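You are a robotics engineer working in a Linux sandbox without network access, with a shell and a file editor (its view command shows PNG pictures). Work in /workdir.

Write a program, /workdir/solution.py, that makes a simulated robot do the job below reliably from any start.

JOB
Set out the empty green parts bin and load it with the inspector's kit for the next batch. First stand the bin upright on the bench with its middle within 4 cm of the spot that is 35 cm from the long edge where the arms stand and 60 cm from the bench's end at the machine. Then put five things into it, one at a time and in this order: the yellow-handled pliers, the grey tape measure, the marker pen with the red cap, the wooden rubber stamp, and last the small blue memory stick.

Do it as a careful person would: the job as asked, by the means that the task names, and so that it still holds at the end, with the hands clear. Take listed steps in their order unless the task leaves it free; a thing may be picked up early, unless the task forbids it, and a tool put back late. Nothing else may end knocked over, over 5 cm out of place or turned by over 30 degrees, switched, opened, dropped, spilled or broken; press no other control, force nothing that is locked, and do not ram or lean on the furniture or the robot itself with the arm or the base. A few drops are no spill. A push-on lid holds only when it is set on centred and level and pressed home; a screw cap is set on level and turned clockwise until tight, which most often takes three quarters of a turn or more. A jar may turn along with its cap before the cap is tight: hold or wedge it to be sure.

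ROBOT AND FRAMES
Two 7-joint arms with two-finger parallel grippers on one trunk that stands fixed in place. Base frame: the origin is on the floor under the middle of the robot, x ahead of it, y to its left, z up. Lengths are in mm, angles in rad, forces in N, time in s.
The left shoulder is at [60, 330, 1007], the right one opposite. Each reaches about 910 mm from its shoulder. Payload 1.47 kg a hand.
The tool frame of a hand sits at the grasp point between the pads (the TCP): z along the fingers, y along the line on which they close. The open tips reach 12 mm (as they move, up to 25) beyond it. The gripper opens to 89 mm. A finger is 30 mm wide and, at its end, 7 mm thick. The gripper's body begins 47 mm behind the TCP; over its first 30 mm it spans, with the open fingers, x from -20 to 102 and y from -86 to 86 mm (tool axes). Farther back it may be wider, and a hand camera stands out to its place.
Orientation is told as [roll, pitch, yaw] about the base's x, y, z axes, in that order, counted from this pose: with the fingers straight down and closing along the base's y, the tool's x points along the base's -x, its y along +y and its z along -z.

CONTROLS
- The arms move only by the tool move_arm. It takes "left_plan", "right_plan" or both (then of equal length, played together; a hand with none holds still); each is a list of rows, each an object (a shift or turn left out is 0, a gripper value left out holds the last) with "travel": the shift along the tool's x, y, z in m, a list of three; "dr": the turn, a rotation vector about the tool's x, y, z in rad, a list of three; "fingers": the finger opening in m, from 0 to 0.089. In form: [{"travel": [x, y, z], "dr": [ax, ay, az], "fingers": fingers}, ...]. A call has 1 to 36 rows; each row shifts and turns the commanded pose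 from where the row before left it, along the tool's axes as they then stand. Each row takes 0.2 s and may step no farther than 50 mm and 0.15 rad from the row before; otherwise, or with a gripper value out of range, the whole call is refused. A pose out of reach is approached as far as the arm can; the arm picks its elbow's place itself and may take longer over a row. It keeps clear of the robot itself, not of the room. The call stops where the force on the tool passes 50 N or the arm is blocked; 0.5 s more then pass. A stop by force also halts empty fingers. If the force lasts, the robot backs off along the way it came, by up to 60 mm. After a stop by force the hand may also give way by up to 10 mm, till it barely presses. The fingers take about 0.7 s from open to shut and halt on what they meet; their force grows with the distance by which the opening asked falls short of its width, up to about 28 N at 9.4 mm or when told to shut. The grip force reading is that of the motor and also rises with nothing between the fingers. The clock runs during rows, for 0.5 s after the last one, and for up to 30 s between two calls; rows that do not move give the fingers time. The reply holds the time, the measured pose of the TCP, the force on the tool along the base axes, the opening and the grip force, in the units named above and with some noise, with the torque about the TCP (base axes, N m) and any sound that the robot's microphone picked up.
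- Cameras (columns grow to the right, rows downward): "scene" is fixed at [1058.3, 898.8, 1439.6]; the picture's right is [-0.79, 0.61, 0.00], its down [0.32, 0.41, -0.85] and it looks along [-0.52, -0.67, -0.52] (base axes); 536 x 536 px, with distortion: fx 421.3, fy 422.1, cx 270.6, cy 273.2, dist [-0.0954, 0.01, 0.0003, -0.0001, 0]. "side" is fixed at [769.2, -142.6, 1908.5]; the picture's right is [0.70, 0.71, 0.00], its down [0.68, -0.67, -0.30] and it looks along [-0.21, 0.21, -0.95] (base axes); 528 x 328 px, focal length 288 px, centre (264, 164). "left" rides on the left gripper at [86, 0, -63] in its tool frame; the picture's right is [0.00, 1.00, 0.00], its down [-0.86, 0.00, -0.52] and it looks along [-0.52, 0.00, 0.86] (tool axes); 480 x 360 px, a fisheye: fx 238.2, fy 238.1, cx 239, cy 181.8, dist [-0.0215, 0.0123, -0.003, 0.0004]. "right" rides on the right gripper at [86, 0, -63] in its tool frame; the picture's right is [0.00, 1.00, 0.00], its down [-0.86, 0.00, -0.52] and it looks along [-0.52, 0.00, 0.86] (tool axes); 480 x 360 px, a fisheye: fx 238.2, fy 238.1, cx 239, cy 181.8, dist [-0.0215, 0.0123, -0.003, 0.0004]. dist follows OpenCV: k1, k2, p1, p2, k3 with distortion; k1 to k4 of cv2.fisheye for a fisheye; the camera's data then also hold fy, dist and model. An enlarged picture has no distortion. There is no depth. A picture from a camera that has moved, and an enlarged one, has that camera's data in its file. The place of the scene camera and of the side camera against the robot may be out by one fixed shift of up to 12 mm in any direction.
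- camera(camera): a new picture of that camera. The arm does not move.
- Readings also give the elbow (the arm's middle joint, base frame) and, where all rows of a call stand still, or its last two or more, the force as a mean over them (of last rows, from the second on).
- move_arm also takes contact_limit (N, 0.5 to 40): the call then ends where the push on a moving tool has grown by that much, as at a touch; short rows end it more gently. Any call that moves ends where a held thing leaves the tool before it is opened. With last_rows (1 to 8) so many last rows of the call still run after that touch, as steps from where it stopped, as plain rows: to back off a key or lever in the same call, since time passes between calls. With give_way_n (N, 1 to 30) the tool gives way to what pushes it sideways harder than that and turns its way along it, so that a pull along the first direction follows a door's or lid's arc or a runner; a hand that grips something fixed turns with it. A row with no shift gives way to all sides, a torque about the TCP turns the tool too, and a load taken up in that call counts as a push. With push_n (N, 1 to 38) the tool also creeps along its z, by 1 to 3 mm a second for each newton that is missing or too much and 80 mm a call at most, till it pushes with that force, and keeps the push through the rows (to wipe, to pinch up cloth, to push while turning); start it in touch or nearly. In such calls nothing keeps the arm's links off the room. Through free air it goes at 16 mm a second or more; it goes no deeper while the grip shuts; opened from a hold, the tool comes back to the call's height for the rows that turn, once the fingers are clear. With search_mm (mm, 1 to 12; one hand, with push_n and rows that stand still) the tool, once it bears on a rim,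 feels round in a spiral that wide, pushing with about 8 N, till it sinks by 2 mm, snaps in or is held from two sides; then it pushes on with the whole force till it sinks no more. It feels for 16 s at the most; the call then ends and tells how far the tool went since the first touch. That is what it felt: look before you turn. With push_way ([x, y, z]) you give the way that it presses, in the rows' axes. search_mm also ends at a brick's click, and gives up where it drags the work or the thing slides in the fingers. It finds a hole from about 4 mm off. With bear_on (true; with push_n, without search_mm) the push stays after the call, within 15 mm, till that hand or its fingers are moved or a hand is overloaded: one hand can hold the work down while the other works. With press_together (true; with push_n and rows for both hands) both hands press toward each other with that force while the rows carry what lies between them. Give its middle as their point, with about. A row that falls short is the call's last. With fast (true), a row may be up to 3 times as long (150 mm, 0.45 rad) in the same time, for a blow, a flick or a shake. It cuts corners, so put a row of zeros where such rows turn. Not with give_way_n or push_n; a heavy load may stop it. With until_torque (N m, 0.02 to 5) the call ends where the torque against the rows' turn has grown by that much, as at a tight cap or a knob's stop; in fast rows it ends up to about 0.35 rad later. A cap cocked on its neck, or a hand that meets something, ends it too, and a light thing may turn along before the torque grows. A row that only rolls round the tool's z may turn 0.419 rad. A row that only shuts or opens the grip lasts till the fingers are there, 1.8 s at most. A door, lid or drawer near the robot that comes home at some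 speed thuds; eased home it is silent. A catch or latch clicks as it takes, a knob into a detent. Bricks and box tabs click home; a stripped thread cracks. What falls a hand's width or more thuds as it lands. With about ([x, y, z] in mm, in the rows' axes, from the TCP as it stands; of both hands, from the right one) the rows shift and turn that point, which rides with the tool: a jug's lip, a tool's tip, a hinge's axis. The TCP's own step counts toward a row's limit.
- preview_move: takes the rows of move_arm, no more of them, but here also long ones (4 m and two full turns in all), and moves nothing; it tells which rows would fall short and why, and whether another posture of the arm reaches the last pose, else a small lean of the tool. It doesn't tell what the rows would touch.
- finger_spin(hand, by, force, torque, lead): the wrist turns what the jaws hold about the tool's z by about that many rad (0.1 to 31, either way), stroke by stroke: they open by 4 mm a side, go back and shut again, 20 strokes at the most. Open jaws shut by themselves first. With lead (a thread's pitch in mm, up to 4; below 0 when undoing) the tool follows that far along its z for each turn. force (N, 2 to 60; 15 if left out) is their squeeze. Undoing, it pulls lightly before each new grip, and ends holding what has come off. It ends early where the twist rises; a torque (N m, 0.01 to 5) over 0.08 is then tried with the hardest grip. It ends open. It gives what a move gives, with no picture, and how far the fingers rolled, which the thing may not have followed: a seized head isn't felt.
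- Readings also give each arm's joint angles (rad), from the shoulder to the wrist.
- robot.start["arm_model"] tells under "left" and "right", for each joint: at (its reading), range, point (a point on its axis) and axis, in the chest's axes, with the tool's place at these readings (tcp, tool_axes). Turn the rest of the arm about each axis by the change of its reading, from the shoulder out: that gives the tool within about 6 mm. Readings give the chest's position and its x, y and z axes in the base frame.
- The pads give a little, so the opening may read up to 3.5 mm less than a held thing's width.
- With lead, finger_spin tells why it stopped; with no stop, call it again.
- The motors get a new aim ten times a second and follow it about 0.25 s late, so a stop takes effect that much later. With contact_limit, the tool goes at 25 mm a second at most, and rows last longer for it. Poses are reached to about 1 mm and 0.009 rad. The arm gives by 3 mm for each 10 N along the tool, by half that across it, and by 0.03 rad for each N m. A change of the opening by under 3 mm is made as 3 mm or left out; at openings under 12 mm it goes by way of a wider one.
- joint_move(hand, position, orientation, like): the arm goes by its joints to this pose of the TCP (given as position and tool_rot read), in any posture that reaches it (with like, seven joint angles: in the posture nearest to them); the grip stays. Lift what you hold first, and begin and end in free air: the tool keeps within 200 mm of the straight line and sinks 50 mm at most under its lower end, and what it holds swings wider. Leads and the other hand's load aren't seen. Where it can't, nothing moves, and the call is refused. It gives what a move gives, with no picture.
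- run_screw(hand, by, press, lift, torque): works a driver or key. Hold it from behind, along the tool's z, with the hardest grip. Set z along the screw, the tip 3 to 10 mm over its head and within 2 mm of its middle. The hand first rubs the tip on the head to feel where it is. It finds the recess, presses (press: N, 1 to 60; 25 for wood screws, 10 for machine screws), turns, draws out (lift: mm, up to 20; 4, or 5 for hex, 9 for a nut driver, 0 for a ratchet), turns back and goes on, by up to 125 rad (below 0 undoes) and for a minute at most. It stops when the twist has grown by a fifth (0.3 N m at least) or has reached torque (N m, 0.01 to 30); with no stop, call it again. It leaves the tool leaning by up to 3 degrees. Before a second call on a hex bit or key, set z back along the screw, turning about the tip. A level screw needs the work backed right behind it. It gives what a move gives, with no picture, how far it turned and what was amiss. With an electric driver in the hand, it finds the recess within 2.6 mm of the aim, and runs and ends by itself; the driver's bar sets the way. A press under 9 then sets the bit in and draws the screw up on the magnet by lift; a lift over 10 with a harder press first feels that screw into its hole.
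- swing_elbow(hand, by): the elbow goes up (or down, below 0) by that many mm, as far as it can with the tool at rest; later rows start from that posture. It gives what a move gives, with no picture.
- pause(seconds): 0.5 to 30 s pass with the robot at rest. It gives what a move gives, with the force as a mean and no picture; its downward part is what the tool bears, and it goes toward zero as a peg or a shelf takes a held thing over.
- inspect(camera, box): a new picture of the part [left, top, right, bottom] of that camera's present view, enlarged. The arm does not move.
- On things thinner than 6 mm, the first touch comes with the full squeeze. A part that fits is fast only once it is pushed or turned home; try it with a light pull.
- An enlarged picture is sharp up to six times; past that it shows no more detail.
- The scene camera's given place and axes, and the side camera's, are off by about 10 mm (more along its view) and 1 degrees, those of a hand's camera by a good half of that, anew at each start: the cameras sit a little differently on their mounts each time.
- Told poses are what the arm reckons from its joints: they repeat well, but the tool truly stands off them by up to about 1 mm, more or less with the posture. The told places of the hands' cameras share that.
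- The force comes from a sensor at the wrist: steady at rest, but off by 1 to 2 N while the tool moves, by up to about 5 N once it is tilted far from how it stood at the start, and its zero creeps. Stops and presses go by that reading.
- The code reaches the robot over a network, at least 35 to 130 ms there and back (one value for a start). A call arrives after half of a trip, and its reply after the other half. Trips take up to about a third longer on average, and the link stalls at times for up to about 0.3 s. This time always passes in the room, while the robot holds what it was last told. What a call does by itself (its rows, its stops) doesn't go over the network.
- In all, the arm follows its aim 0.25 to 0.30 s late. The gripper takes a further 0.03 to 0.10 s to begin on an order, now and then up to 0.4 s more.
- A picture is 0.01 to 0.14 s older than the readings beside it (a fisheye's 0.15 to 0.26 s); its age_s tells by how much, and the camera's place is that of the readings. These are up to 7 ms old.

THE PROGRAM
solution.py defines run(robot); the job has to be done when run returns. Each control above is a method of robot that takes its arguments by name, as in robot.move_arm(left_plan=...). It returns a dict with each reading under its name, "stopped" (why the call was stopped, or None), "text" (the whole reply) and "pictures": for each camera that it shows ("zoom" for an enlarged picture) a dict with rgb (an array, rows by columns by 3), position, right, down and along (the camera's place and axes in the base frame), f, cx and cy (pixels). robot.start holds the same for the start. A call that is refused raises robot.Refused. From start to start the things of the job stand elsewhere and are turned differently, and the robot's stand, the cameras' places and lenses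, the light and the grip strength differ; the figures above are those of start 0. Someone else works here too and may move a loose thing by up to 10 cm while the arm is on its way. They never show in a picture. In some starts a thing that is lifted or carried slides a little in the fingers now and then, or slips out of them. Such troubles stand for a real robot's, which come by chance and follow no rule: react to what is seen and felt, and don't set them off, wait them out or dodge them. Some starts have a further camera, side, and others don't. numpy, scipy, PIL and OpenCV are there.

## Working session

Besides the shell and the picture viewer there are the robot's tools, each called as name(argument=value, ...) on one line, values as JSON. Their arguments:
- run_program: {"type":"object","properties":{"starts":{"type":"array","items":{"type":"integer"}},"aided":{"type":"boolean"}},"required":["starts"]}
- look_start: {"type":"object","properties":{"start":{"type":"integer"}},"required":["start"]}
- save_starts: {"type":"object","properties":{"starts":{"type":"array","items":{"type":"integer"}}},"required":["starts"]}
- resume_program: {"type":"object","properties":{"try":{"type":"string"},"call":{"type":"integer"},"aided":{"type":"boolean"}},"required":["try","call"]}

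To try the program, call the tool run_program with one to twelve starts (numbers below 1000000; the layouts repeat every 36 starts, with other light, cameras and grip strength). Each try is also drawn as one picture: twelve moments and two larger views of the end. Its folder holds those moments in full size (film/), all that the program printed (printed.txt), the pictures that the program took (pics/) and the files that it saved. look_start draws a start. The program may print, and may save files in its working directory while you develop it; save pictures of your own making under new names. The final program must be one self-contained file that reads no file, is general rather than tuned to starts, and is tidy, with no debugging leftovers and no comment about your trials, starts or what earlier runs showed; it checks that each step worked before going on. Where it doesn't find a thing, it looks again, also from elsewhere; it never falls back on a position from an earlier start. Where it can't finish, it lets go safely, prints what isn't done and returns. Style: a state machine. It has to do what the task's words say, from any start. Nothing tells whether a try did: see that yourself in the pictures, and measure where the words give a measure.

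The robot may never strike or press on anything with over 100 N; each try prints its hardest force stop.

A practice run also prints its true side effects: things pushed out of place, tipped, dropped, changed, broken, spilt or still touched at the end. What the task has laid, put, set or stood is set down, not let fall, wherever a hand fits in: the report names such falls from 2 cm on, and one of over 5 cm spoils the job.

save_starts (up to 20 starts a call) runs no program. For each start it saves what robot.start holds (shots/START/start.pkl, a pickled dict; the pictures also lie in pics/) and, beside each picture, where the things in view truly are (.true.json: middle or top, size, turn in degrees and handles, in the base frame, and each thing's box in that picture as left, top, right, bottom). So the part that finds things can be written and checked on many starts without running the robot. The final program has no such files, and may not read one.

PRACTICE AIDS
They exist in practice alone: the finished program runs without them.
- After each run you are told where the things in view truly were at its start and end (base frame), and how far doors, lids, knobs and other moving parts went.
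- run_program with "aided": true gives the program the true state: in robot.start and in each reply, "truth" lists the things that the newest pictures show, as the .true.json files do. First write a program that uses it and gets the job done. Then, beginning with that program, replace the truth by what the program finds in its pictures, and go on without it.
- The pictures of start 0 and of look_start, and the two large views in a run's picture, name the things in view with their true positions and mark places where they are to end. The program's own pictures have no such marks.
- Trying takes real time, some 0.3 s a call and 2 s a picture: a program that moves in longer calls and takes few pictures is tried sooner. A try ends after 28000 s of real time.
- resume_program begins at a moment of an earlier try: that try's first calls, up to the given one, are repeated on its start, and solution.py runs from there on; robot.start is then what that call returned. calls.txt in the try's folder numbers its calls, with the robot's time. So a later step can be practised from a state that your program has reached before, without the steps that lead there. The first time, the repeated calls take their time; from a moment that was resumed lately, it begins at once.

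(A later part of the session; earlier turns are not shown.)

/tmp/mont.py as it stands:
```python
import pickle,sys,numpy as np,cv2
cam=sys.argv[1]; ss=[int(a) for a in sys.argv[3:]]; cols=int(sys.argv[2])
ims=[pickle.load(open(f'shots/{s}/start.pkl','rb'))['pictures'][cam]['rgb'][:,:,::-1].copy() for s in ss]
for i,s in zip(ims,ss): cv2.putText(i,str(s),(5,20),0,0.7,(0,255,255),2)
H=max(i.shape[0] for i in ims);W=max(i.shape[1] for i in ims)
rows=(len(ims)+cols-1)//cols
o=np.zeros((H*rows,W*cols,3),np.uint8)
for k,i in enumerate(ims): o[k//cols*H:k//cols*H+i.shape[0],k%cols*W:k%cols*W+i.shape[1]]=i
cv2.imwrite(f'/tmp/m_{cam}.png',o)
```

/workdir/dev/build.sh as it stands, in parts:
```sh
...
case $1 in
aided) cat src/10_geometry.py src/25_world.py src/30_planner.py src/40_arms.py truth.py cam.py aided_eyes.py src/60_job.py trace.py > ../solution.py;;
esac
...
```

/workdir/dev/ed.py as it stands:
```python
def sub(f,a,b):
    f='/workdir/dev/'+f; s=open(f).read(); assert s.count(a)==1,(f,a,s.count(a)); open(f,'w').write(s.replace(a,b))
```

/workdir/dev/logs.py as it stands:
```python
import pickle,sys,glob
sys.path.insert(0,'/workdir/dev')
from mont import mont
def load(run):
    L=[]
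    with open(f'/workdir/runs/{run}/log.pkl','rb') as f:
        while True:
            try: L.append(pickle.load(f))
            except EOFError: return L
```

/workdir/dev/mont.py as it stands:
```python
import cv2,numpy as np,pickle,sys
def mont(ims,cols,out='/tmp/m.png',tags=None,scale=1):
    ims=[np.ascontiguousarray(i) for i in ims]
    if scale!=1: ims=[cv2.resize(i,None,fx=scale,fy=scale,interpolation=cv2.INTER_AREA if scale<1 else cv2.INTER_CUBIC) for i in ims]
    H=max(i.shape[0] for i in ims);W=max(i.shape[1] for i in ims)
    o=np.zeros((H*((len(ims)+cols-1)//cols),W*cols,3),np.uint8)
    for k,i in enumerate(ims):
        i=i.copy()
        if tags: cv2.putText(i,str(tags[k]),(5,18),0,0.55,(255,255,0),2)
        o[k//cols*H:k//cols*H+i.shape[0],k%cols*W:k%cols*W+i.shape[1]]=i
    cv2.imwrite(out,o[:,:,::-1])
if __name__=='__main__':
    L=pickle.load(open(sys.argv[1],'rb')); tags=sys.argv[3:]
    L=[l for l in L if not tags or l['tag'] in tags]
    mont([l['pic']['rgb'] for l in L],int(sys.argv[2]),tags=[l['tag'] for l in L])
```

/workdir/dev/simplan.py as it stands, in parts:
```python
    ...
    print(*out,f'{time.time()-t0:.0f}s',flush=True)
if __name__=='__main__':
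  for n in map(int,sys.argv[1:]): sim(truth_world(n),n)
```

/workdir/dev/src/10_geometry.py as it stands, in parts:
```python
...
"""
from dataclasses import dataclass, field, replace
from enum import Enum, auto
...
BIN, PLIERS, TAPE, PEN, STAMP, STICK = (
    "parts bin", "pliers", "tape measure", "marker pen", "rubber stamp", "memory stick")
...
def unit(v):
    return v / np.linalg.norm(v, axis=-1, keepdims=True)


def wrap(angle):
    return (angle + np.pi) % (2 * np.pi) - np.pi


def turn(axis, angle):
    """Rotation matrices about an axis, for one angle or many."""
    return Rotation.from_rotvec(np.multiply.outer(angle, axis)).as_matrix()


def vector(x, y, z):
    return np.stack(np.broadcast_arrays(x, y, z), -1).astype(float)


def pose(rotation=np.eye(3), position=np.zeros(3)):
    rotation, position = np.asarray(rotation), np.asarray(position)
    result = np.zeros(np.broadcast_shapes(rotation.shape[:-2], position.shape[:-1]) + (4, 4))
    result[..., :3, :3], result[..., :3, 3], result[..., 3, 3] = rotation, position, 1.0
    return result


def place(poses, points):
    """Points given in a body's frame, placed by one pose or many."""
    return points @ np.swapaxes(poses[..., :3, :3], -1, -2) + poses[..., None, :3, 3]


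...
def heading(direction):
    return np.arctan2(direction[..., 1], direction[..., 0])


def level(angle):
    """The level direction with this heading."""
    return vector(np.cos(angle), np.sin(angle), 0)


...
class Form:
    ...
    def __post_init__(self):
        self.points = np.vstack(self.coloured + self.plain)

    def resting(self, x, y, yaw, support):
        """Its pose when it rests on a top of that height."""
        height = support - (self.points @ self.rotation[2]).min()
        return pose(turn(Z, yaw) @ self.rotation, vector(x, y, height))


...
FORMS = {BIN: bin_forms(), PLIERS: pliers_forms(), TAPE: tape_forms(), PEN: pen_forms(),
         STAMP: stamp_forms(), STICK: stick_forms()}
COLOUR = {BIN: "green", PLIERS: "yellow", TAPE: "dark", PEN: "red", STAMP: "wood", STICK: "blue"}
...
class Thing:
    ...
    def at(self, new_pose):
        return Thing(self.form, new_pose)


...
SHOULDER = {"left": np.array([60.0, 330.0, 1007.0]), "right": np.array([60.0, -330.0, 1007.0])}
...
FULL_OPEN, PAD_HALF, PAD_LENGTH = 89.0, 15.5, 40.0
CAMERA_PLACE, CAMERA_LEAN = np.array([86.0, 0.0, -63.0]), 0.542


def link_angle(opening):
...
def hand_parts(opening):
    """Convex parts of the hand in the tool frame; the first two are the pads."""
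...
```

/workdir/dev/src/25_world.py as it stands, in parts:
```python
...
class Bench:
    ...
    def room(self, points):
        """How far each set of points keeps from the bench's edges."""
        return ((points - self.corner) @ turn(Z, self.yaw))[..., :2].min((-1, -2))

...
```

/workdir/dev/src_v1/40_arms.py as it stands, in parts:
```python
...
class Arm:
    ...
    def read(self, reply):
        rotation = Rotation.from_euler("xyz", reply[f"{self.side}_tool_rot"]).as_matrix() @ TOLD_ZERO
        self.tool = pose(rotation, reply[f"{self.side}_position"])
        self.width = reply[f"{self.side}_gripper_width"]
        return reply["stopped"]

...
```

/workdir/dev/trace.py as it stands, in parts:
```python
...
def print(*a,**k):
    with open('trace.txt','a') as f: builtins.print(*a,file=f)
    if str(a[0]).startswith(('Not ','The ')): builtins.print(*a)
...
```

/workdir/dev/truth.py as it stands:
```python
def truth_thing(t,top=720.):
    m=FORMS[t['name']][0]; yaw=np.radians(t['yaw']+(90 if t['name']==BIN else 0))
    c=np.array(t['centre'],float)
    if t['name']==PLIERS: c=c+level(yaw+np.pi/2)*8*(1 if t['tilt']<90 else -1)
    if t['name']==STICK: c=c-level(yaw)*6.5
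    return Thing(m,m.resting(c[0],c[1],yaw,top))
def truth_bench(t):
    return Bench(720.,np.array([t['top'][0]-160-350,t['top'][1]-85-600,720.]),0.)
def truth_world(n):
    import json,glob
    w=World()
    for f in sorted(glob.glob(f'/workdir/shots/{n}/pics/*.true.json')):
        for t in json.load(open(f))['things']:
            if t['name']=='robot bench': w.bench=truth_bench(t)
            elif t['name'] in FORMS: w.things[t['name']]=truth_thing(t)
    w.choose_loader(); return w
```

```bash
cd /workdir/dev; cat > src/20_vision.py <<'E'
# ---------------------------------------------------------------- pictures

# Each colour's range of hue, in degrees, and its least saturation.
HUES = {"red": (-14, 13, 0.3), "wood": (14, 34.5, 0.28), "yellow": (34.5, 65, 0.3),
        "green": (85, 155, 0.17), "blue": (203, 242, 0.3)}
DARK_SHARE = 0.56  # of the bench's brightness nearby
WIDEST_ANGLE = 1.05  # off a fisheye's axis
MOUNT_SPREAD = np.array([5.0, 5.0, 5.0, 0.01, 0.01, 0.01])


def nudge(change):
    """The pose that shifts by the first three numbers and turns by the last three."""
    return pose(Rotation.from_rotvec(change[3:]).as_matrix(), change[:3])


def rim(part, eye, step):
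    """Points, in their order, on the outline of a convex part as it is seen from the eye."""
    offsets = part - eye
    ahead = unit(offsets[(offsets ** 2).sum(1).argmin()])
    across = np.linalg.svd(ahead[None])[2][1:]
    flat = offsets @ across.T / np.maximum(offsets @ ahead, 1)[:, None]
    order = cv2.convexHull(flat.astype(np.float32), returnPoints=False)[:, 0]
    corners = part[np.append(order, order[0])]
    way = np.append(0, np.cumsum(np.linalg.norm(np.diff(corners, axis=0), axis=1)))
    marks = np.arange(0, way[-1], step)
    return np.column_stack([np.interp(marks, way, values) for values in corners.T])


def grown(mask, pixels):
    kernel = cv2.getStructuringElement(cv2.MORPH_ELLIPSE, (2 * pixels + 1, 2 * pixels + 1))
    return cv2.dilate(mask.astype(np.uint8), kernel) > 0


def sample(image, pixels, outside=0.0):
    return map_coordinates(image, np.moveaxis(pixels, -1, 0)[::-1], output=float, order=1, cval=outside)


def colour_cast(pictures):
    """The camera's tint, from the bright pixels, which are mostly of the grey bench."""
    pixels = np.vstack([picture["rgb"][::4, ::4].reshape(-1, 3) for picture in pictures]).astype(np.float32)
    pixels = pixels[(pixels.mean(1) > np.median(pixels)) & (pixels.max(1) < 250)]
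    return np.median(pixels / pixels.mean(1, keepdims=True), 0)


class View:
    """A picture of a hand's fisheye camera, sorted into colours."""

    def __init__(self, picture, tool, opening, cast):
        axes = np.column_stack([picture[axis] for axis in ("right", "down", "along")])
        self.camera = pose(axes, picture["position"])
        self.focal, self.middle = np.array([picture["f"], picture["fy"]]), np.array([picture["cx"], picture["cy"]])
        self.lens = np.append(picture["dist"][::-1], 1)
        rgb = np.minimum(picture["rgb"] / cast, 255 / cast.max()).astype(np.float32)
        hue, self.saturation, self.brightness = cv2.split(cv2.cvtColor(cv2.GaussianBlur(rgb, (0, 0), 0.6), cv2.COLOR_RGB2HSV))
        self.hue = (hue + 60) % 360 - 60
        self.grid = np.moveaxis(np.indices(hue.shape)[::-1], 0, -1)
        fingers = self.drawn([place(tool, part) for part in hand_parts(float(round(opening)))[:7]])
        self.blind = grown(fingers, 14) | (self.off_axis(self.grid) > WIDEST_ANGLE)
        self.shade = self.brightness / self.bench_brightness()
        self.masks, self.edges = {}, {}

    @property
    def eye(self):
        return self.camera[:3, 3]

    def remounted(self, change):
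        """The same view with the camera's place corrected."""
        view = copy(self)
        view.camera = self.camera @ nudge(change)
        return view

    def pixels(self, points):
        local = (points - self.eye) @ self.camera[:3, :3]
        radius = np.hypot(local[..., 0], local[..., 1]) + 1e-9
        angle = np.arctan2(radius, local[..., 2])
        bent = angle * np.polyval(self.lens, np.minimum(angle, 1.4) ** 2)
        return self.middle + self.focal * local[..., :2] * (bent / radius)[..., None]

    def off_axis(self, pixels):
        angles = np.linspace(0, 1.4, 100)
        bent = np.linalg.norm((pixels - self.middle) / self.focal, axis=-1)
        return np.interp(bent, angles * np.polyval(self.lens, angles ** 2), angles)

    def on_level(self, pixels, height):
        """Where the pixels' rays meet a level plane; far away for those that don't."""
        angle, around = self.off_axis(pixels), heading((pixels - self.middle) / self.focal)
        rays = vector(np.sin(angle) * np.cos(around), np.sin(angle) * np.sin(around), np.cos(angle)) @ self.camera[:3, :3].T
        return self.eye + rays * ((height - self.eye[2]) / np.minimum(rays[..., 2:], -1e-3))

    def drawn(self, parts):
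        canvas = np.zeros(self.hue.shape, np.uint8)
        for part in parts:
            cv2.fillPoly(canvas, [(8 * self.pixels(rim(part, self.eye, 3.0))).astype(np.int32)], 1, shift=3)
        return canvas > 0

    def bench_brightness(self):
        """The brightness of the grey background, carried on behind what is dark or coloured."""
        small = np.s_[::6, ::6]
        brightness, grey = self.brightness[small], (~self.blind & (self.saturation < 0.12))[small]
        estimate = np.percentile(brightness, 70)
        for _ in range(4):
            weight = (grey & (brightness > 0.72 * estimate)).astype(np.float32) + 1e-6
            estimate = cv2.GaussianBlur(brightness * weight, (0, 0), 5) / cv2.GaussianBlur(weight, (0, 0), 5)
        return cv2.resize(estimate, self.hue.shape[::-1]) + 1

    def mask(self, colour):
        """The patches of a colour, with their holes filled."""
        if colour not in self.masks:
            if colour == "dark":
                found = (self.shade < DARK_SHARE) & ~self.mask("green") & (self.saturation < 0.35) & ~self.blind
            else:
                first, last, least = HUES[colour]
                found = ((first < self.hue) & (self.hue < last) & (self.saturation > least)
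                         & (self.saturation * self.brightness > 6))
            found = cv2.medianBlur(found.astype(np.uint8), 3)
            self.masks[colour] = found > 0
        return self.masks[colour]
E
cat > vload.py <<'E'
import sys,glob,os,time,pickle
from copy import copy
for f in('src/10_geometry','src/20_vision','src/25_world','src/30_planner','truth'): exec(compile(open(f'/workdir/dev/{f}.py').read(),f,'exec'))
from logs import load,mont
np.set_printoptions(suppress=True,linewidth=170,precision=2)
def runs_of(*pre): return [os.path.basename(os.path.dirname(p)) for p in sorted(glob.glob('/workdir/runs/0*/log.pkl')) if os.path.basename(os.path.dirname(p))[:3] in pre]
def casts(L): return {s:colour_cast([l['pic'] for l in L if l['tag']=='survey' and l['side']==s]) for s in SHOULDER}
def view_of(l,C): return View(l['pic'],l['tool'],l['width'],C[l['side']])
PAL={'red':(255,0,0),'wood':(255,140,0),'yellow':(255,255,0),'green':(0,200,0),'blue':(0,80,255),'dark':(255,0,255)}
def paint(v,rgb):
    im=(rgb*.6).astype(np.uint8)
    for c,k in PAL.items(): im[v.mask(c)]=k
    cs,_=cv2.findContours(v.blind.astype(np.uint8),cv2.RETR_LIST,cv2.CHAIN_APPROX_NONE); cv2.drawContours(im,cs,-1,(0,255,255),1)
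    return im
E
python - <<'E'
exec(open('vload.py').read())
L=load('011_start61'); C=casts(L); print(C)
S=[l for l in L if l['tag']=='survey'][::2]+[l for l in L if l['tag']=='look' and l['name'] in(TAPE,STICK,BIN)][2:]+[l for l in L if l['tag']=='held' and l['name']==TAPE]
t0=time.time(); V=[view_of(l,C) for l in S]; print((time.time()-t0)/len(S))
mont([paint(v,l['pic']['rgb']) for v,l in zip(V,S)][-20:],5,scale=.65)
E
```

```text
{'left': array([1.01, 0.99, 1.  ], dtype=float32), 'right': array([1.08, 0.98, 0.94], dtype=float32)}
0.01875917535079153
```

View /tmp/m.png

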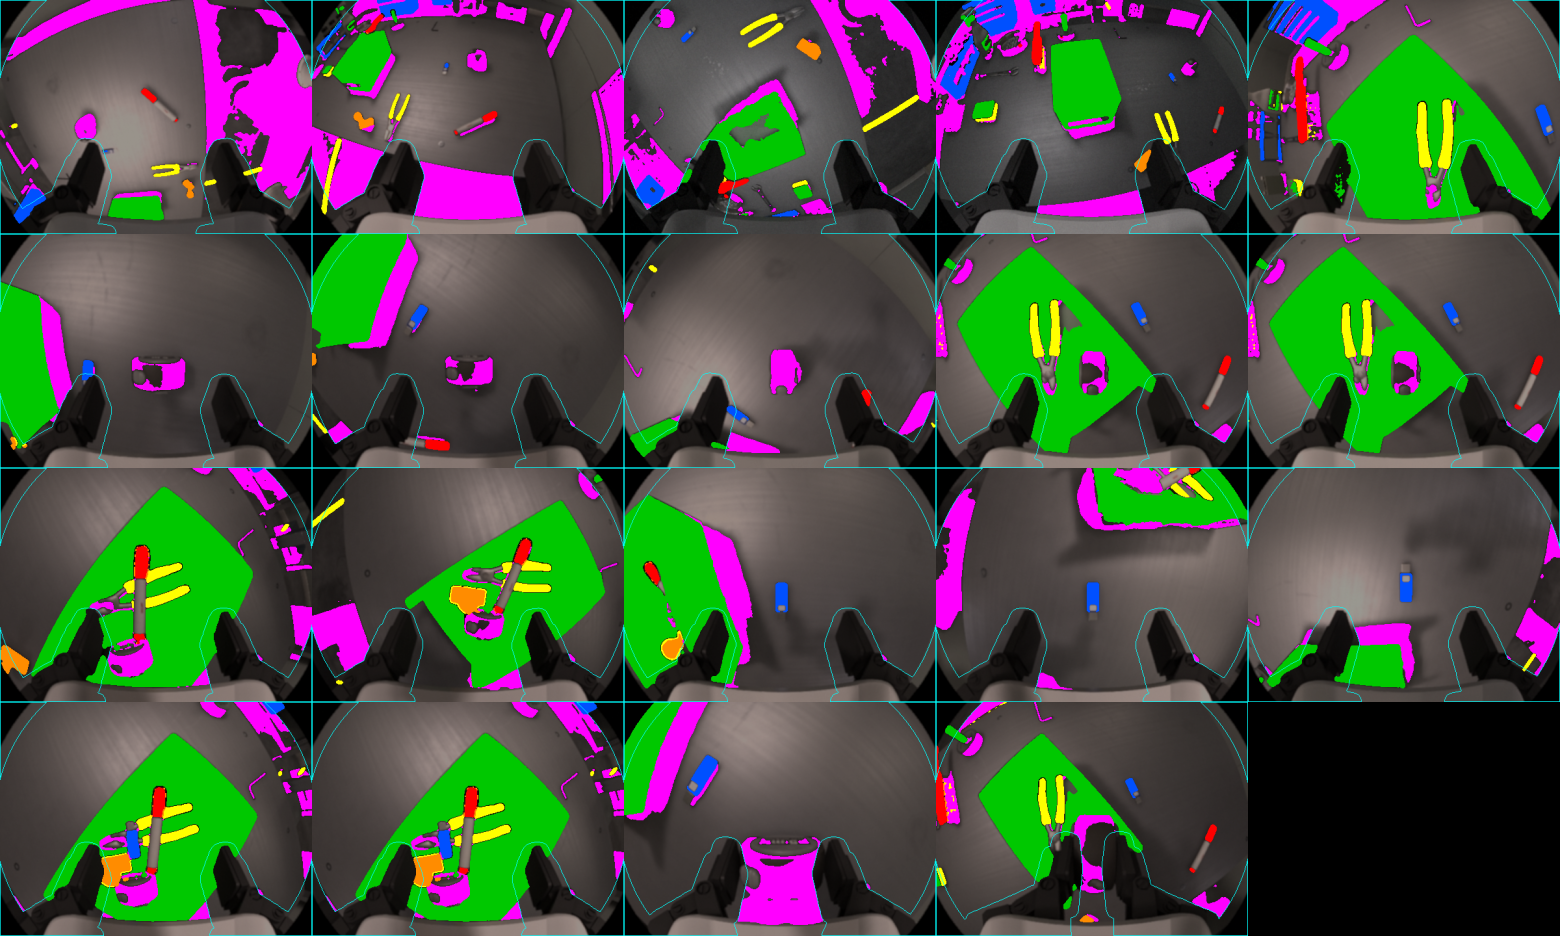

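```bash
cd /workdir/dev; python - <<'E'
exec(open('vload.py').read())
ims=[]
rng=np.random.default_rng(1)
for r in runs_of('008','011')[::1]:
    L=load(r); C=casts(L)
    S=[l for l in L if l['tag'] in('look',) and l['name']==TAPE and TAPE in l['fresh']]
    S2=[l for l in L if l['tag'] in('survey',) and TAPE in l['fresh']][:4]
    for l in ([S[rng.integers(len(S))]] if S else [])+[S2[rng.integers(len(S2))]]:
        v=view_of(l,C); th=truth_thing(l['truth'][TAPE]); c=v.pixels(th.centre); d=np.linalg.norm(th.centre-v.eye); h=85*238/d
        rgb=cv2.GaussianBlur((l['pic']['rgb']/C[l['side']]).astype(np.float32),(0,0),1.0)
        warm=(rgb[...,0]-rgb[...,2])/(rgb.mean(2)+8)
        M=np.array([[65/h,0,65-c[0]*65/h],[0,65/h,65-c[1]*65/h]])
        f=lambda a:cv2.warpAffine(a,M,(130,130))
        g=lambda a:np.repeat(f(a.clip(0,255).astype(np.uint8))[...,None],3,2)
        ims.append(np.hstack([f((l['pic']['rgb']/v.brightness[int(c[1]) %360,int(c[0])%480]*v.shade[int(c[1])%360,int(c[0])%480]*200).clip(0,255).astype(np.uint8)),g(128+warm*900)]))
mont(ims[:36],6)
E
```

```text
(no output)
```

View /tmp/m.png

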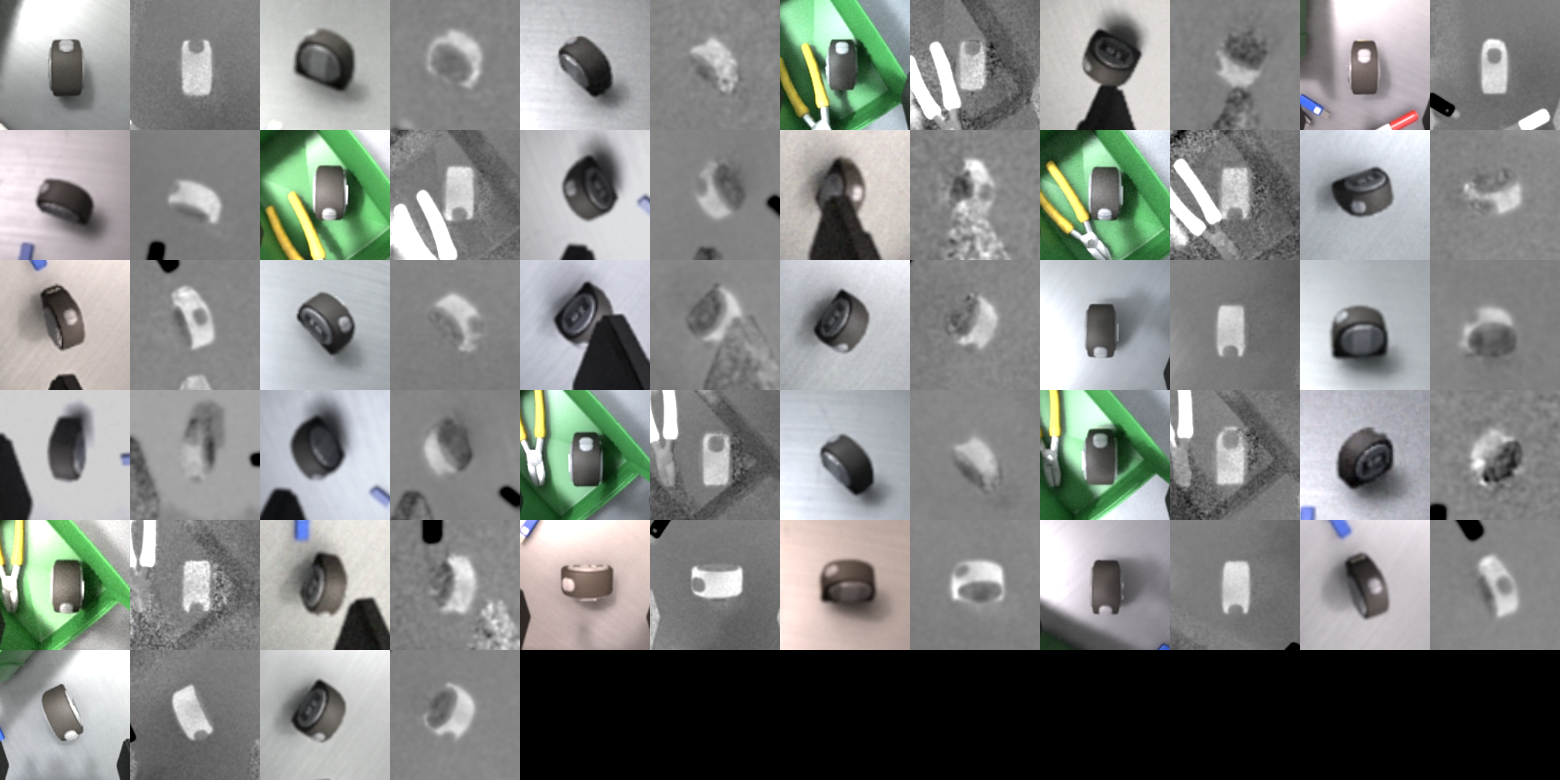

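```bash
cd /workdir/dev; cat > src/20_vision.py <<'E'
# ---------------------------------------------------------------- pictures

# Each colour's range of hue, in degrees, and its least saturation.
HUES = {"red": (-14, 13, 0.3), "wood": (14, 34.5, 0.28), "yellow": (34.5, 65, 0.3),
        "green": (85, 155, 0.17), "blue": (203, 242, 0.3)}
WIDEST_ANGLE = 1.05  # off a fisheye's axis


def nudge(change):
    """The pose that shifts by the first three numbers and turns by the last three."""
    return pose(Rotation.from_rotvec(change[3:]).as_matrix(), change[:3])


def grown(mask, pixels):
    kernel = cv2.getStructuringElement(cv2.MORPH_ELLIPSE, (2 * pixels + 1, 2 * pixels + 1))
    return cv2.dilate(mask.astype(np.uint8), kernel) > 0


def filled(mask):
    contours = cv2.findContours(mask.astype(np.uint8), cv2.RETR_EXTERNAL, cv2.CHAIN_APPROX_SIMPLE)[0]
    return cv2.drawContours(np.zeros(mask.shape, np.uint8), contours, -1, 1, cv2.FILLED) > 0


def sample(image, pixels, outside=0.0):
    return map_coordinates(image, np.moveaxis(pixels, -1, 0)[::-1], output=float, order=1, cval=outside)


def colour_cast(pictures):
    """A camera's tint, from the bright pixels, which are mostly of the grey bench."""
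    pixels = np.vstack([picture["rgb"][::4, ::4].reshape(-1, 3) for picture in pictures]).astype(np.float32)
    pixels = pixels[(pixels.mean(1) > np.median(pixels)) & (pixels.max(1) < 250)]
    return np.median(pixels / pixels.mean(1, keepdims=True), 0)


class View:
    """A picture of a hand's fisheye camera, sorted into colours."""

    def __init__(self, picture, tool, opening, cast):
        axes = np.column_stack([picture[axis] for axis in ("right", "down", "along")])
        self.camera = pose(axes, picture["position"])
        self.focal, self.middle = np.array([picture["f"], picture["fy"]]), np.array([picture["cx"], picture["cy"]])
        self.lens = np.append(picture["dist"][::-1], 1)
        rgb = np.minimum(picture["rgb"] / cast, 255 / cast.max()).astype(np.float32)
        hsv = cv2.cvtColor(cv2.GaussianBlur(rgb, (0, 0), 0.6), cv2.COLOR_RGB2HSV)
        self.hue, self.saturation, self.brightness = (hsv[..., 0] + 60) % 360 - 60, hsv[..., 1], hsv[..., 2]
        self.warmth = cv2.GaussianBlur(rgb[..., 0] - rgb[..., 2], (0, 0), 1.0) / (self.brightness + 8)
        self.grid = np.moveaxis(np.indices(self.hue.shape)[::-1], 0, -1)
        fingers = self.drawn([place(tool, part) for part in hand_parts(float(round(opening)))[:6]])
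        self.blind = grown(fingers, 12) | (self.off_axis(self.grid) > WIDEST_ANGLE) | self.behind_palm(tool)
        self.shade = self.brightness / self.background()
        self.masks, self.edges = {}, {}

    @property
    def eye(self):
        return self.camera[:3, 3]

    def remounted(self, change):
        """The same view with the camera's place corrected."""
        view = copy(self)
        view.camera = self.camera @ nudge(change)
        return view

    def pixels(self, points):
        local = (points - self.eye) @ self.camera[:3, :3]
        radius = np.hypot(local[..., 0], local[..., 1]) + 1e-9
        angle = np.arctan2(radius, local[..., 2])
        bent = angle * np.polyval(self.lens, np.minimum(angle, 1.4) ** 2)
        return self.middle + self.focal * local[..., :2] * (bent / radius)[..., None]

    def pixel_size(self, points):
        return np.linalg.norm(points - self.eye, axis=-1) / self.focal[0]

    def off_axis(self, pixels):
        angles = np.linspace(0, 1.4, 100)
        bent = np.linalg.norm((pixels - self.middle) / self.focal, axis=-1)
        return np.interp(bent, angles * np.polyval(self.lens, angles ** 2), angles)

    def on_level(self, pixels, height):
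        """Where the pixels' rays meet a level plane; far away for those that don't."""
        angle, around = self.off_axis(pixels), heading((pixels - self.middle) / self.focal)
        rays = (level(around) * np.sin(angle)[..., None] + Z * np.cos(angle)[..., None]) @ self.camera[:3, :3].T
        return self.eye + rays * ((height - self.eye[2]) / np.minimum(rays[..., 2:], -1e-3))

    def drawn(self, parts):
        canvas = np.zeros(self.hue.shape, np.uint8)
        for part in parts:
            cv2.fillConvexPoly(canvas, cv2.convexHull((8 * self.pixels(part)).astype(np.int32)), 1, shift=3)
        return canvas.view(bool)

    def behind_palm(self, tool):
        return self.grid[..., 1] > self.pixels(place(tool, PALM_EDGE))[:, 1].min() - 12

    def background(self):
        """The brightness of the grey background, carried on behind what is dark or coloured."""
        small = np.s_[::6, ::6]
        brightness, grey = self.brightness[small], (~self.blind & (self.saturation < 0.07))[small]
        estimate = np.percentile(brightness, 70)
        for _ in range(4):
            weight = (grey & (brightness > 0.72 * estimate)).astype(np.float32) + 1e-6
            estimate = cv2.GaussianBlur(brightness * weight, (0, 0), 5) / cv2.GaussianBlur(weight, (0, 0), 5)
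        return cv2.resize(estimate, self.hue.shape[::-1]) + 1

    def mask(self, colour):
        """The patches of a colour. The tape's dark grey differs from a shadow by being a little warm."""
        if colour not in self.masks:
            if colour == "dark":
                found = ((self.shade - 4 * np.maximum(self.warmth, 0) < 0.42) & (self.shade < 0.8)
                         & (self.saturation < 0.28) & ~self.mask_of_hue("green") & ~self.blind)
            else:
                found = self.mask_of_hue(colour)
            self.masks[colour] = filled(cv2.medianBlur(found.astype(np.uint8), 3))
        return self.masks[colour]

    def mask_of_hue(self, colour):
        first, last, least = HUES[colour]
        return (first < self.hue) & (self.hue < last) & (self.saturation > np.maximum(least, 6 / (self.brightness + 1)))

    def edge_distance(self, colour, points):
        """How far the points appear from the edge of a colour's patches: below 0 inside."""
        if colour not in self.edges:
            mask = self.mask(colour)
            inside, outside = (cv2.distanceTransform(m.astype(np.uint8), cv2.DIST_L2, 5) for m in (mask, ~mask))
            self.edges[colour] = np.where(mask, 0.5 - inside, outside - 0.5).clip(-200, 200)
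        pixels = np.clip(self.pixels(points), 0, self.grid[-1, -1])
        return sample(self.edges[colour], pixels) * self.pixel_size(points)

    def hiding(self, thing, others):
        """The pixels in which the hand or other things hide this one."""
        line = thing.centre - self.eye

        def in_front(part):
            along = (part - self.eye) @ unit(line)
            return along[(((part - self.eye) ** 2).sum(1) - along ** 2).argmin()] < np.linalg.norm(line)

        parts = [part for other in others for part in other.solid if thing.name == BIN or in_front(part)]
        return self.blind | grown(self.drawn(parts), 2)


# ---------------------------------------------------------------- fitting shapes to pictures

def rim(part, eye, step):
    """Points, in their order, on the outline of a convex part as it is seen from the eye."""
    offsets = part - eye
    ahead = unit(offsets[(offsets ** 2).sum(1).argmin()])
    flat = offsets @ np.linalg.svd(ahead[None])[2][1:].T / np.maximum(offsets @ ahead, 1)[:, None]
    order = cv2.convexHull(flat.astype(np.float32), returnPoints=False)[:, 0]
    corners = part[np.append(order, order[0])]
    way = np.append(0, np.cumsum(np.linalg.norm(np.diff(corners, axis=0), axis=1)))
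    return np.column_stack([np.interp(np.arange(0, way[-1], step), way, values) for values in corners.T])


@dataclass
class Sighting:
    """A thing in a supposed pose, held against one view."""
    thing: Thing
    view: View
    hidden: np.ndarray

    def edge_points(self):
        """Points, in the thing's frame, that should lie on the visible edge of its colour."""
        form = self.thing.form
        rims = [rim(part, self.view.eye, form.length / 50) for part in self.thing.parts]
        flat = [self.view.pixels(points) for points in rims]
        corner, size = np.vstack(flat).min(0), np.ptp(np.vstack(flat), axis=0).max()
        flat = [(pixels - corner) * 290 / size + 5 for pixels in flat]
        canvas = np.zeros((300, 300), np.uint8)
        for pixels in flat:
            cv2.fillPoly(canvas, [pixels.round().astype(np.int32)], 1)
        points, pixels = np.vstack(rims[:len(form.coloured)]), np.vstack(flat[:len(form.coloured)])
        inner = sample(cv2.erode(canvas, None, iterations=2), pixels) > 0.5
        unseen = sample(self.hidden, self.view.pixels(points), outside=1.0) > 0
        return place(np.linalg.inv(self.thing.pose), points[~inner & ~unseen])

    def misses(self, points):
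        return self.view.edge_distance(COLOUR[self.thing.name], place(self.thing.pose, points))

    def patches(self):
        """Round the thing: where its colour should show, where it does, the pixels, and the share in sight."""
        parts = [place(self.thing.pose, part) for part in self.thing.form.coloured]
        pixels = self.view.pixels(np.vstack(parts))
        margin = 0.2 * np.ptp(pixels, axis=0).max() + 2
        (left, top), (right, bottom) = (np.maximum(corner, 0).astype(int)
                                        for corner in (pixels.min(0) - margin, pixels.max(0) + margin))
        box = np.s_[top:bottom, left:right]
        drawn, seen = self.view.drawn(parts)[box], ~self.hidden[box]
        framed = ((pixels > 0) & (pixels < self.view.grid[-1, -1])).all(1).mean()
        share = framed * (drawn & seen).sum() / max(drawn.sum(), 1)
        return drawn & seen, self.view.mask(COLOUR[self.thing.name])[box] & seen, self.view.grid[box], share

    def overlap(self):
        """How well the shape and the colour's patches agree, from 0 to 1, and the share in sight."""
        expected, found, _, share = self.patches()
        return (expected & found).sum() / max((expected | found).sum(), 1), share

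    def agreement(self):
        """The same, but it also counts how closely the edges meet."""
        overlap, share = self.overlap()
        misses = self.misses(self.edge_points())
        closeness = 1 / (1 + (misses / (1.5 + self.view.pixel_size(self.thing.centre))) ** 2)
        return (overlap + closeness.sum() / max(len(misses), 1)) / 2, share


def agreement(sightings):
    """How well the views bear a thing out, from 0 to 1; little of it in sight counts against it."""
    values, shares = np.array([sighting.agreement() for sighting in sightings]).T
    return values @ shares ** 2 / max((shares ** 2).sum(), 0.2)


def adjust(arrange, spreads):
    """The changes, each within about its spread, for which the sightings that `arrange` gives fit best."""
    spreads = np.array(spreads, float)
    changes, identity = np.zeros(len(spreads)), np.eye(len(spreads))
    for softness in (12, 8, 5, 3, 2, 2, 2):
        edges = [sighting.edge_points() for sighting in arrange(changes * spreads)]
        misses, *stepped = [np.concatenate([sighting.misses(points) for sighting, points in zip(arrange(trial * spreads), edges)])
                            for trial in (changes, *(changes + 0.02 * identity))]
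        slopes = (np.array(stepped) - misses) / 0.02
        weighted = slopes / (softness ** 2 + misses ** 2)
        changes = changes - np.linalg.solve(weighted @ slopes.T + identity, weighted @ misses + changes)
    return changes * spreads


def shifted(thing, x, y, yaw, z=0.0):
    return thing.at(pose(turn(Z, yaw) @ thing.pose[:3, :3], thing.centre + (x, y, z)))


def sightings_of(thing, views, others):
    """Its sightings in the views that show some of it."""
    sightings = [Sighting(thing, view, view.hiding(thing, others)) for view in views]
    return [sighting for sighting in sightings if sighting.overlap()[1] > 0.15]


def fitted(thing, views, others):
    """How well the thing fits the views at the best place nearby on its support, and the thing there."""
    sightings = sightings_of(thing, views, others)
    if not sightings:
        return 0.0, thing

    def arrange(changes):
        moved = shifted(thing, *changes)
        return [replace(sighting, thing=moved) for sighting in sightings]

    best = arrange(adjust(arrange, (25, 25, 0.4)))
    return agreement(best), best[0].thing


def guesses(name, view, bench, others):
    """Rough poses in which the thing would explain patches of its colour on the bench."""
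    form = FORMS[name][0]
    height = bench.top + np.ptp(form.points[:, 2]) / 2
    _, _, stats, middles = cv2.connectedComponentsWithStats((view.mask(COLOUR[name]) & ~view.blind).astype(np.uint8))
    pixels, middles = stats[1:, cv2.CC_STAT_AREA], middles[1:]
    places = view.on_level(middles, height)
    areas = pixels * view.pixel_size(places) ** 2 / form.length ** 2
    likely = np.flatnonzero(bench.in_reach(places) & (areas > 0.005) & (areas < 2))
    likely = likely[np.argsort(-areas[likely])][:6]
    groups = {(i,) for i in likely[:4]}
    groups |= {tuple(likely[np.linalg.norm(places[likely] - places[i], axis=1) < form.length]) for i in likely}
    found = []
    for group in map(list, groups):
        target = view.on_level(np.average(middles[group], 0, pixels[group]), height)
        hidden = view.hiding(Thing(form, pose(position=target)), others)
        for variant, yaw in product(FORMS[name], np.arange(0, 2 * np.pi, np.pi / 10)):
            sighting = Sighting(Thing(variant, variant.resting(*target[:2], yaw, bench.top)), view, hidden)
            expected, _, grid, _ = sighting.patches()
            if expected.any():
                x, y, _ = target - view.on_level(grid[expected].mean(0), height)
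                sighting.thing = shifted(sighting.thing, x, y, 0)
                overlap, share = sighting.overlap()
                found.append((overlap * min(2 * share, 1), sighting.thing))
    return found


def find(name, views, bench, others, believed=None):
    """How well the thing fits the views at its best on the bench, and the thing there."""
    pool = sorted((guess for view in views for guess in guesses(name, view, bench, others)), key=lambda guess: -guess[0])
    tried = []
    for _, thing in pool:
        alike = [other for other in tried if np.linalg.norm(other.centre - thing.centre) < 0.3 * thing.form.length]
        if len(tried) < 14 and len(alike) < 7 and not any(
                other.form is thing.form and abs(wrap(other.yaw - thing.yaw)) < 0.5 for other in alike):
            tried.append(thing)
    results = [fitted(thing, views, others) for thing in tried]
    results = [(score - 0.02 * (thing.form is not FORMS[name][0]), thing) for score, thing in results]
    if believed:
        score, thing = fitted(believed, views, others)
        results.append((score + 0.03, thing))
    return max(results, key=lambda result: result[0], default=(0.0, None))
E
python - <<'E'
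from ed import sub
sub('src/10_geometry.py',"        self.points = np.vstack(self.coloured + self.plain)\n\n    def resting","        self.points = np.vstack(self.coloured + self.plain)\n        self.length = np.ptp(self.points, axis=0).max()\n\n    def resting")
sub('src/10_geometry.py',"CAMERA_PLACE, CAMERA_LEAN = np.array([86.0, 0.0, -63.0]), 0.542\n","CAMERA_PLACE, CAMERA_LEAN = np.array([86.0, 0.0, -63.0]), 0.542\nPALM_EDGE = np.array([[22.0, -30.0, -47.0], [22.0, 30.0, -47.0]])\n")
sub('src/10_geometry.py',"from dataclasses","from copy import copy\nfrom dataclasses")
sub('src/25_world.py','''    @property
    def machine(self):''','''    def in_reach(self, points):
        """Whether the points lie over the part of the bench that the arms work on."""
        nearest = np.min([np.linalg.norm((points - shoulder)[..., :2], axis=-1) for shoulder in SHOULDER.values()], 0)
        return (self.room(points[..., None, :]) > 0) & (nearest < 1000) & (points[..., 1] < SHOULDER["left"][1] + 250)

    @property
    def machine(self):''')
E
cat > vsurvey.py <<'E'
exec(open('vload.py').read())
def err(th,t):
    tr=truth_thing(t); d=th.centre-tr.centre; a=wrap(th.yaw-tr.yaw)
    if th.name in(TAPE,STAMP,STICK): a=wrap(2*a)/2
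    if th.name==STICK: d=min((d,d-13*level(tr.yaw)),key=np.linalg.norm) if t['tilt']>90 else d
    return d,a
if __name__=='__main__':
  for r in sys.argv[1:]:
    L=load(r); C=casts(L); S=[l for l in L if l['tag']=='survey']; V=[view_of(l,C) for l in S]; T=S[-1]['truth']; b=truth_bench(T['robot bench'])
    found=[]; out=[]
    for k in FORMS:
        t0=time.time(); sc,th=find(k,V,b,found); found.append(th); d,a=err(th,T[k])
        out.append(f"{k.split()[-1][:4]} {sc:.2f} f{FORMS[k].index(th.form)} ({d[0]:.0f},{d[1]:.0f},{np.degrees(a):.0f}) {time.time()-t0:.1f}s")
    print(r,' | '.join(out),flush=True)
E
OMP_NUM_THREADS=1 python vsurvey.py 007_start0 008_start2 011_start61
```

```text
007_start0 bin 0.70 f0 (-4,4,-2) 1.8s | plie 0.68 f0 (-4,1,1) 4.1s | meas 0.60 f0 (-7,2,-9) 1.6s | pen 0.57 f0 (-0,2,1) 1.0s | stam 0.62 f0 (-4,3,13) 1.4s | stic 0.47 f0 (-4,-2,0) 0.6s
008_start2 bin 0.63 f0 (-1,-2,0) 1.7s | plie 0.48 f0 (-3,6,-0) 5.1s | meas 0.51 f0 (-8,1,14) 1.5s | pen 0.50 f0 (-4,3,-0) 0.8s | stam 0.49 f0 (-3,4,3) 1.9s | stic 0.33 f0 (1,5,1) 0.8s
011_start61 bin 0.71 f0 (10,-2,0) 1.7s | plie 0.49 f0 (-2,-7,3) 4.1s | meas 0.50 f0 (3,-4,4) 1.6s | pen 0.52 f0 (11,-1,-1) 0.9s | stam 0.51 f0 (9,-4,-9) 1.7s | stic 0.37 f0 (14,1,-27) 0.8s
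```

```bash
cd /workdir/dev; cat > src/22_survey.py <<'E'
# ---------------------------------------------------------------- measuring the bench

MOUNT_SPREAD = (5.0, 5.0, 5.0, 0.01, 0.01, 0.01)  # how far a hand's camera may sit from its told place


def calibrate(views, things):
    """Corrections of each hand's camera and of the bench's height, with which all views agree on the things."""
    sightings = [(side, index, sighting) for side in views for index, thing in enumerate(things)
                 for sighting in sightings_of(thing, views[side], things[:index] + things[index + 1:])]

    def mounts(changes):
        return dict(zip(views, changes[1:13].reshape(2, 6)))

    def arrange(changes):
        moved = [shifted(thing, *change, changes[0]) for thing, change in zip(things, changes[13:].reshape(-1, 3))]
        remounted = {view: view.remounted(mount) for side, mount in mounts(changes).items() for view in views[side]}
        return [Sighting(moved[index], remounted[sighting.view], sighting.hidden) for _, index, sighting in sightings]

    changes = adjust(arrange, (10.0,) + 2 * MOUNT_SPREAD + len(things) * (25.0, 25.0, 0.4))
    return mounts(changes), changes[0]
E
sed -i "s#'src/20_vision',#'src/20_vision','src/22_survey',#" vload.py
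cat > vsurvey.py <<'E'
exec(open('vload.py').read())
def err(th,t):
    tr=truth_thing(t); d=th.centre-tr.centre; a=wrap(th.yaw-tr.yaw)
    if th.name in(TAPE,STAMP,STICK): a=wrap(2*a)/2
    if th.name==STICK: d=min((d,d-13*level(tr.yaw)),key=np.linalg.norm) if t['tilt']>90 else d
    return d,a
def line(k,sc,th,t):
    d,a=err(th,t); return f"{k.split()[-1][:4]} {sc:.2f} f{FORMS[k].index(th.form)} ({d[0]:4.1f},{d[1]:4.1f},{np.degrees(a):3.0f})"
if __name__=='__main__':
  for r in sys.argv[1:]:
    L=load(r); C=casts(L); S=[l for l in L if l['tag']=='survey']; V={s:[view_of(l,C) for l in S if l['side']==s] for s in SHOULDER}; T=S[-1]['truth']; b=truth_bench(T['robot bench'])
    found=[]; out=[]; t0=time.time()
    for k in FORMS: sc,th=find(k,V['left']+V['right'],b,found); found.append(th)
    t1=time.time(); M,dz=calibrate(V,found); t2=time.time(); b.top+=dz
    W=[v.remounted(M[s]) for s in V for v in V[s]]; again=[]
    for th in found:
        k=th.name; sc,th=find(k,W,b,[o for o in found if o is not th]); out.append(line(k,sc,th,T[k])); again.append(th)
    pickle.dump((M,b.top),open(f'/tmp/cal_{r}.pkl','wb'))
    print(r[-7:],f'{dz:4.1f}','|'.join(out),f'{t1-t0:.0f} {t2-t1:.0f}',flush=True)
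E
export OMP_NUM_THREADS=1; R=$(python -c "
exec(open('vload.py').read()); print(*runs_of('007','008','011'))"); echo $R | xargs -n 11 -P 2 python vsurvey.py
```

```text
_start0  1.5 bin 0.87 f0 (-0.0,-0.8, -1)|plie 0.84 f0 (-1.7,-0.9, -0)|meas 0.70 f0 (-7.4,-4.4,-17)|pen 0.79 f0 (-0.4,-0.7,  0)|stam 0.74 f0 (-0.9,-0.4,  7)|stic 0.57 f0 (-2.7,-4.7, -1) 9 1
start34 -0.9 bin 0.86 f0 ( 1.6, 1.2, -0)|plie 0.83 f0 (-1.1, 0.1, -0)|meas 0.73 f0 (-1.4,-0.1,  1)|pen 0.80 f0 (-1.1,-2.1, -1)|stam 0.77 f0 (-1.1, 1.7,  1)|stic 0.66 f0 (-1.3,-3.1, -0) 10 1
_start1  0.3 bin 0.84 f0 ( 1.2,-0.7, -0)|plie 0.80 f0 (-0.1, 0.8,  1)|meas 0.68 f0 ( 1.1, 0.2, -1)|pen 0.77 f0 ( 1.9,-0.7,  0)|stam 0.73 f0 ( 0.5,-0.7, -4)|stic 0.53 f0 (-1.5,-0.4, -2) 10 1
_start8  2.0 bin 0.89 f0 (-0.9, 0.6, -0)|plie 0.84 f0 ( 0.6,-2.0,  0)|meas 0.65 f0 (-1.6,-0.6, -2)|pen 0.75 f0 (-0.6,-0.7, -0)|stam 0.78 f0 ( 0.2,-1.1, -6)|stic 0.51 f0 ( 2.7,-4.3, -1) 11 1
start14  2.0 bin 0.89 f0 ( 2.4, 1.1, -1)|plie 0.87 f0 ( 2.0, 0.3,  0)|meas 0.77 f0 ( 1.5,-0.5, -2)|pen 0.82 f0 (-0.2,-1.4,  0)|stam 0.78 f0 ( 1.1, 0.2, -0)|stic 0.58 f0 (-0.3,-0.5, -0) 10 1
start38  0.9 bin 0.87 f0 ( 0.6,-1.7, -1)|plie 0.85 f0 ( 0.2, 1.2, -0)|meas 0.72 f0 (-1.2,-1.1, -1)|pen 0.79 f0 ( 0.8,-0.6, -0)|stam 0.76 f0 ( 0.1,-0.7,  0)|stic 0.54 f0 ( 1.1,-1.9, -1) 11 1
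start19  1.9 bin 0.86 f0 (-0.6,-0.0, -0)|plie 0.84 f0 ( 0.3, 1.4,  0)|meas 0.65 f0 (-4.3,-2.0,-10)|pen 0.79 f0 ( 0.5,-0.4,  0)|stam 0.78 f0 (-0.3,-0.5,  2)|stic 0.57 f0 ( 1.9,-0.3,  0) 11 1
start44  1.8 bin 0.89 f0 (-1.2, 0.6, -0)|plie 0.83 f0 ( 0.0,-2.2, -0)|meas 0.70 f0 (-1.6, 0.3, -1)|pen 0.75 f0 (-0.4, 0.1, -0)|stam 0.76 f0 (-0.3,-0.8, -7)|stic 0.56 f0 ( 1.3,-2.8,  0) 12 1
_start2  0.8 bin 0.87 f0 (-1.9, 2.4, -1)|plie 0.85 f0 (-0.5, 2.8, -0)|meas 0.78 f0 (-0.2, 0.8, -0)|pen 0.79 f0 ( 1.9, 0.0,  0)|stam 0.80 f0 (-2.6, 1.3, -3)|stic 0.54 f0 ( 3.0, 0.2,  2) 12 1
start50  1.5 bin 0.87 f0 ( 3.9,-1.3, -1)|plie 0.86 f0 ( 1.8, 0.6, -0)|meas 0.63 f0 (-1.7,-2.4, -5)|pen 0.74 f0 (-2.1,-1.3, -1)|stam 0.76 f0 ( 1.2,-1.3, -2)|stic 0.52 f0 (-3.6,-1.4, -2) 10 1
start55  1.5 bin 0.87 f0 ( 0.1, 0.3, -0)|plie 0.83 f0 (-0.2, 0.8,  0)|meas 0.67 f0 (-3.2,-3.5,-10)|pen 0.80 f0 (-0.2,-2.8,  0)|stam 0.79 f0 (-0.7,-0.5,  1)|stic 0.60 f0 ( 2.0,-1.1, -0) 11 1
start21  1.5 bin 0.87 f0 (-0.2,-0.5,  0)|plie 0.84 f0 (-1.8,-1.2, -0)|meas 0.75 f0 (-1.4,-1.5, -2)|pen 0.75 f0 (-1.2,-1.0,  0)|stam 0.78 f0 (-0.6,-1.3, -1)|stic 0.58 f0 ( 1.7,-3.3, -2) 12 1
start25  1.6 bin 0.82 f0 ( 0.9,-0.2,  1)|plie 0.82 f0 (-1.6, 0.8, -0)|meas 0.65 f0 (-1.0,-0.7,  2)|pen 0.76 f0 ( 1.2,-0.5, -0)|stam 0.77 f0 (-1.4,-0.2, -3)|stic 0.49 f0 ( 6.1,-0.7,  1) 11 1
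start57  2.1 bin 0.88 f0 (-0.4, 0.5,  0)|plie 0.82 f0 (-2.3,-0.6, -0)|meas 0.71 f0 (-1.9,-1.7, -2)|pen 0.76 f0 (-1.9,-0.5, -0)|stam 0.79 f0 (-0.9,-0.2, -1)|stic 0.55 f0 ( 2.0,-4.1, -1) 11 1
start27  1.8 bin 0.87 f0 (-2.0, 1.4,  0)|plie 0.85 f0 (-0.5,-0.3,  1)|meas 0.74 f0 (-1.0, 0.8,  0)|pen 0.75 f0 (-0.9, 1.2, -0)|stam 0.79 f0 (-1.3, 0.3, -3)|stic 0.56 f0 (-3.1, 1.0,  0) 10 1
start61  1.0 bin 0.84 f0 ( 1.6,-3.4,  0)|plie 0.82 f0 (-2.3,-0.2, -0)|meas 0.67 f0 (-4.0,-1.5,  2)|pen 0.76 f0 (-0.1, 0.0, -1)|stam 0.77 f0 (-0.3,-1.2, -5)|stic 0.48 f0 ( 3.5,-2.7,  4) 11 1
start64  0.5 bin 0.86 f0 (-0.3, 0.9,  0)|plie 0.86 f0 ( 1.7, 0.0,  1)|meas 0.70 f0 (-0.6,-0.9, -3)|pen 0.80 f0 ( 1.7, 0.0,  1)|stam 0.77 f0 (-1.0,-0.7, -1)|stic 0.55 f0 ( 2.9,-1.6, -2) 10 1
start28  0.2 bin 0.88 f0 ( 1.7, 0.4, -0)|plie 0.84 f0 ( 2.0, 1.0, -0)|meas 0.71 f0 (-1.3,-1.2, -1)|pen 0.81 f0 (-0.8, 0.4,  0)|stam 0.79 f0 (-0.1, 0.5,  0)|stic 0.57 f0 ( 2.6,-2.0, -2) 10 1
_start3  2.1 bin 0.84 f0 ( 2.7,-1.4,  0)|plie 0.80 f0 ( 1.6,-1.8, -0)|meas 0.72 f0 (-1.2,-3.7, -6)|pen 0.75 f0 (-0.2,-1.8, -0)|stam 0.73 f0 ( 0.1,-1.8,  8)|stic 0.55 f0 ( 1.7,-2.2, -0) 11 1
start70  0.0 bin 0.83 f0 ( 1.4, 0.9,  0)|plie 0.82 f0 ( 0.7, 2.4, -0)|meas 0.73 f0 (-0.9, 0.4,  1)|pen 0.81 f0 ( 0.7,-0.7, -1)|stam 0.75 f0 ( 0.1, 0.9,  1)|stic 0.65 f0 (-0.1,-2.5, -0) 12 1
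start32  0.5 bin 0.87 f0 ( 1.9, 1.3,  0)|plie 0.83 f0 ( 0.6, 0.3, -0)|meas 0.70 f0 (-0.4,-1.6,  3)|pen 0.81 f0 (-0.9,-2.6, -0)|stam 0.82 f0 (-0.2, 0.8, -0)|stic 0.66 f0 (-1.8,-0.4,  2) 10 1
```

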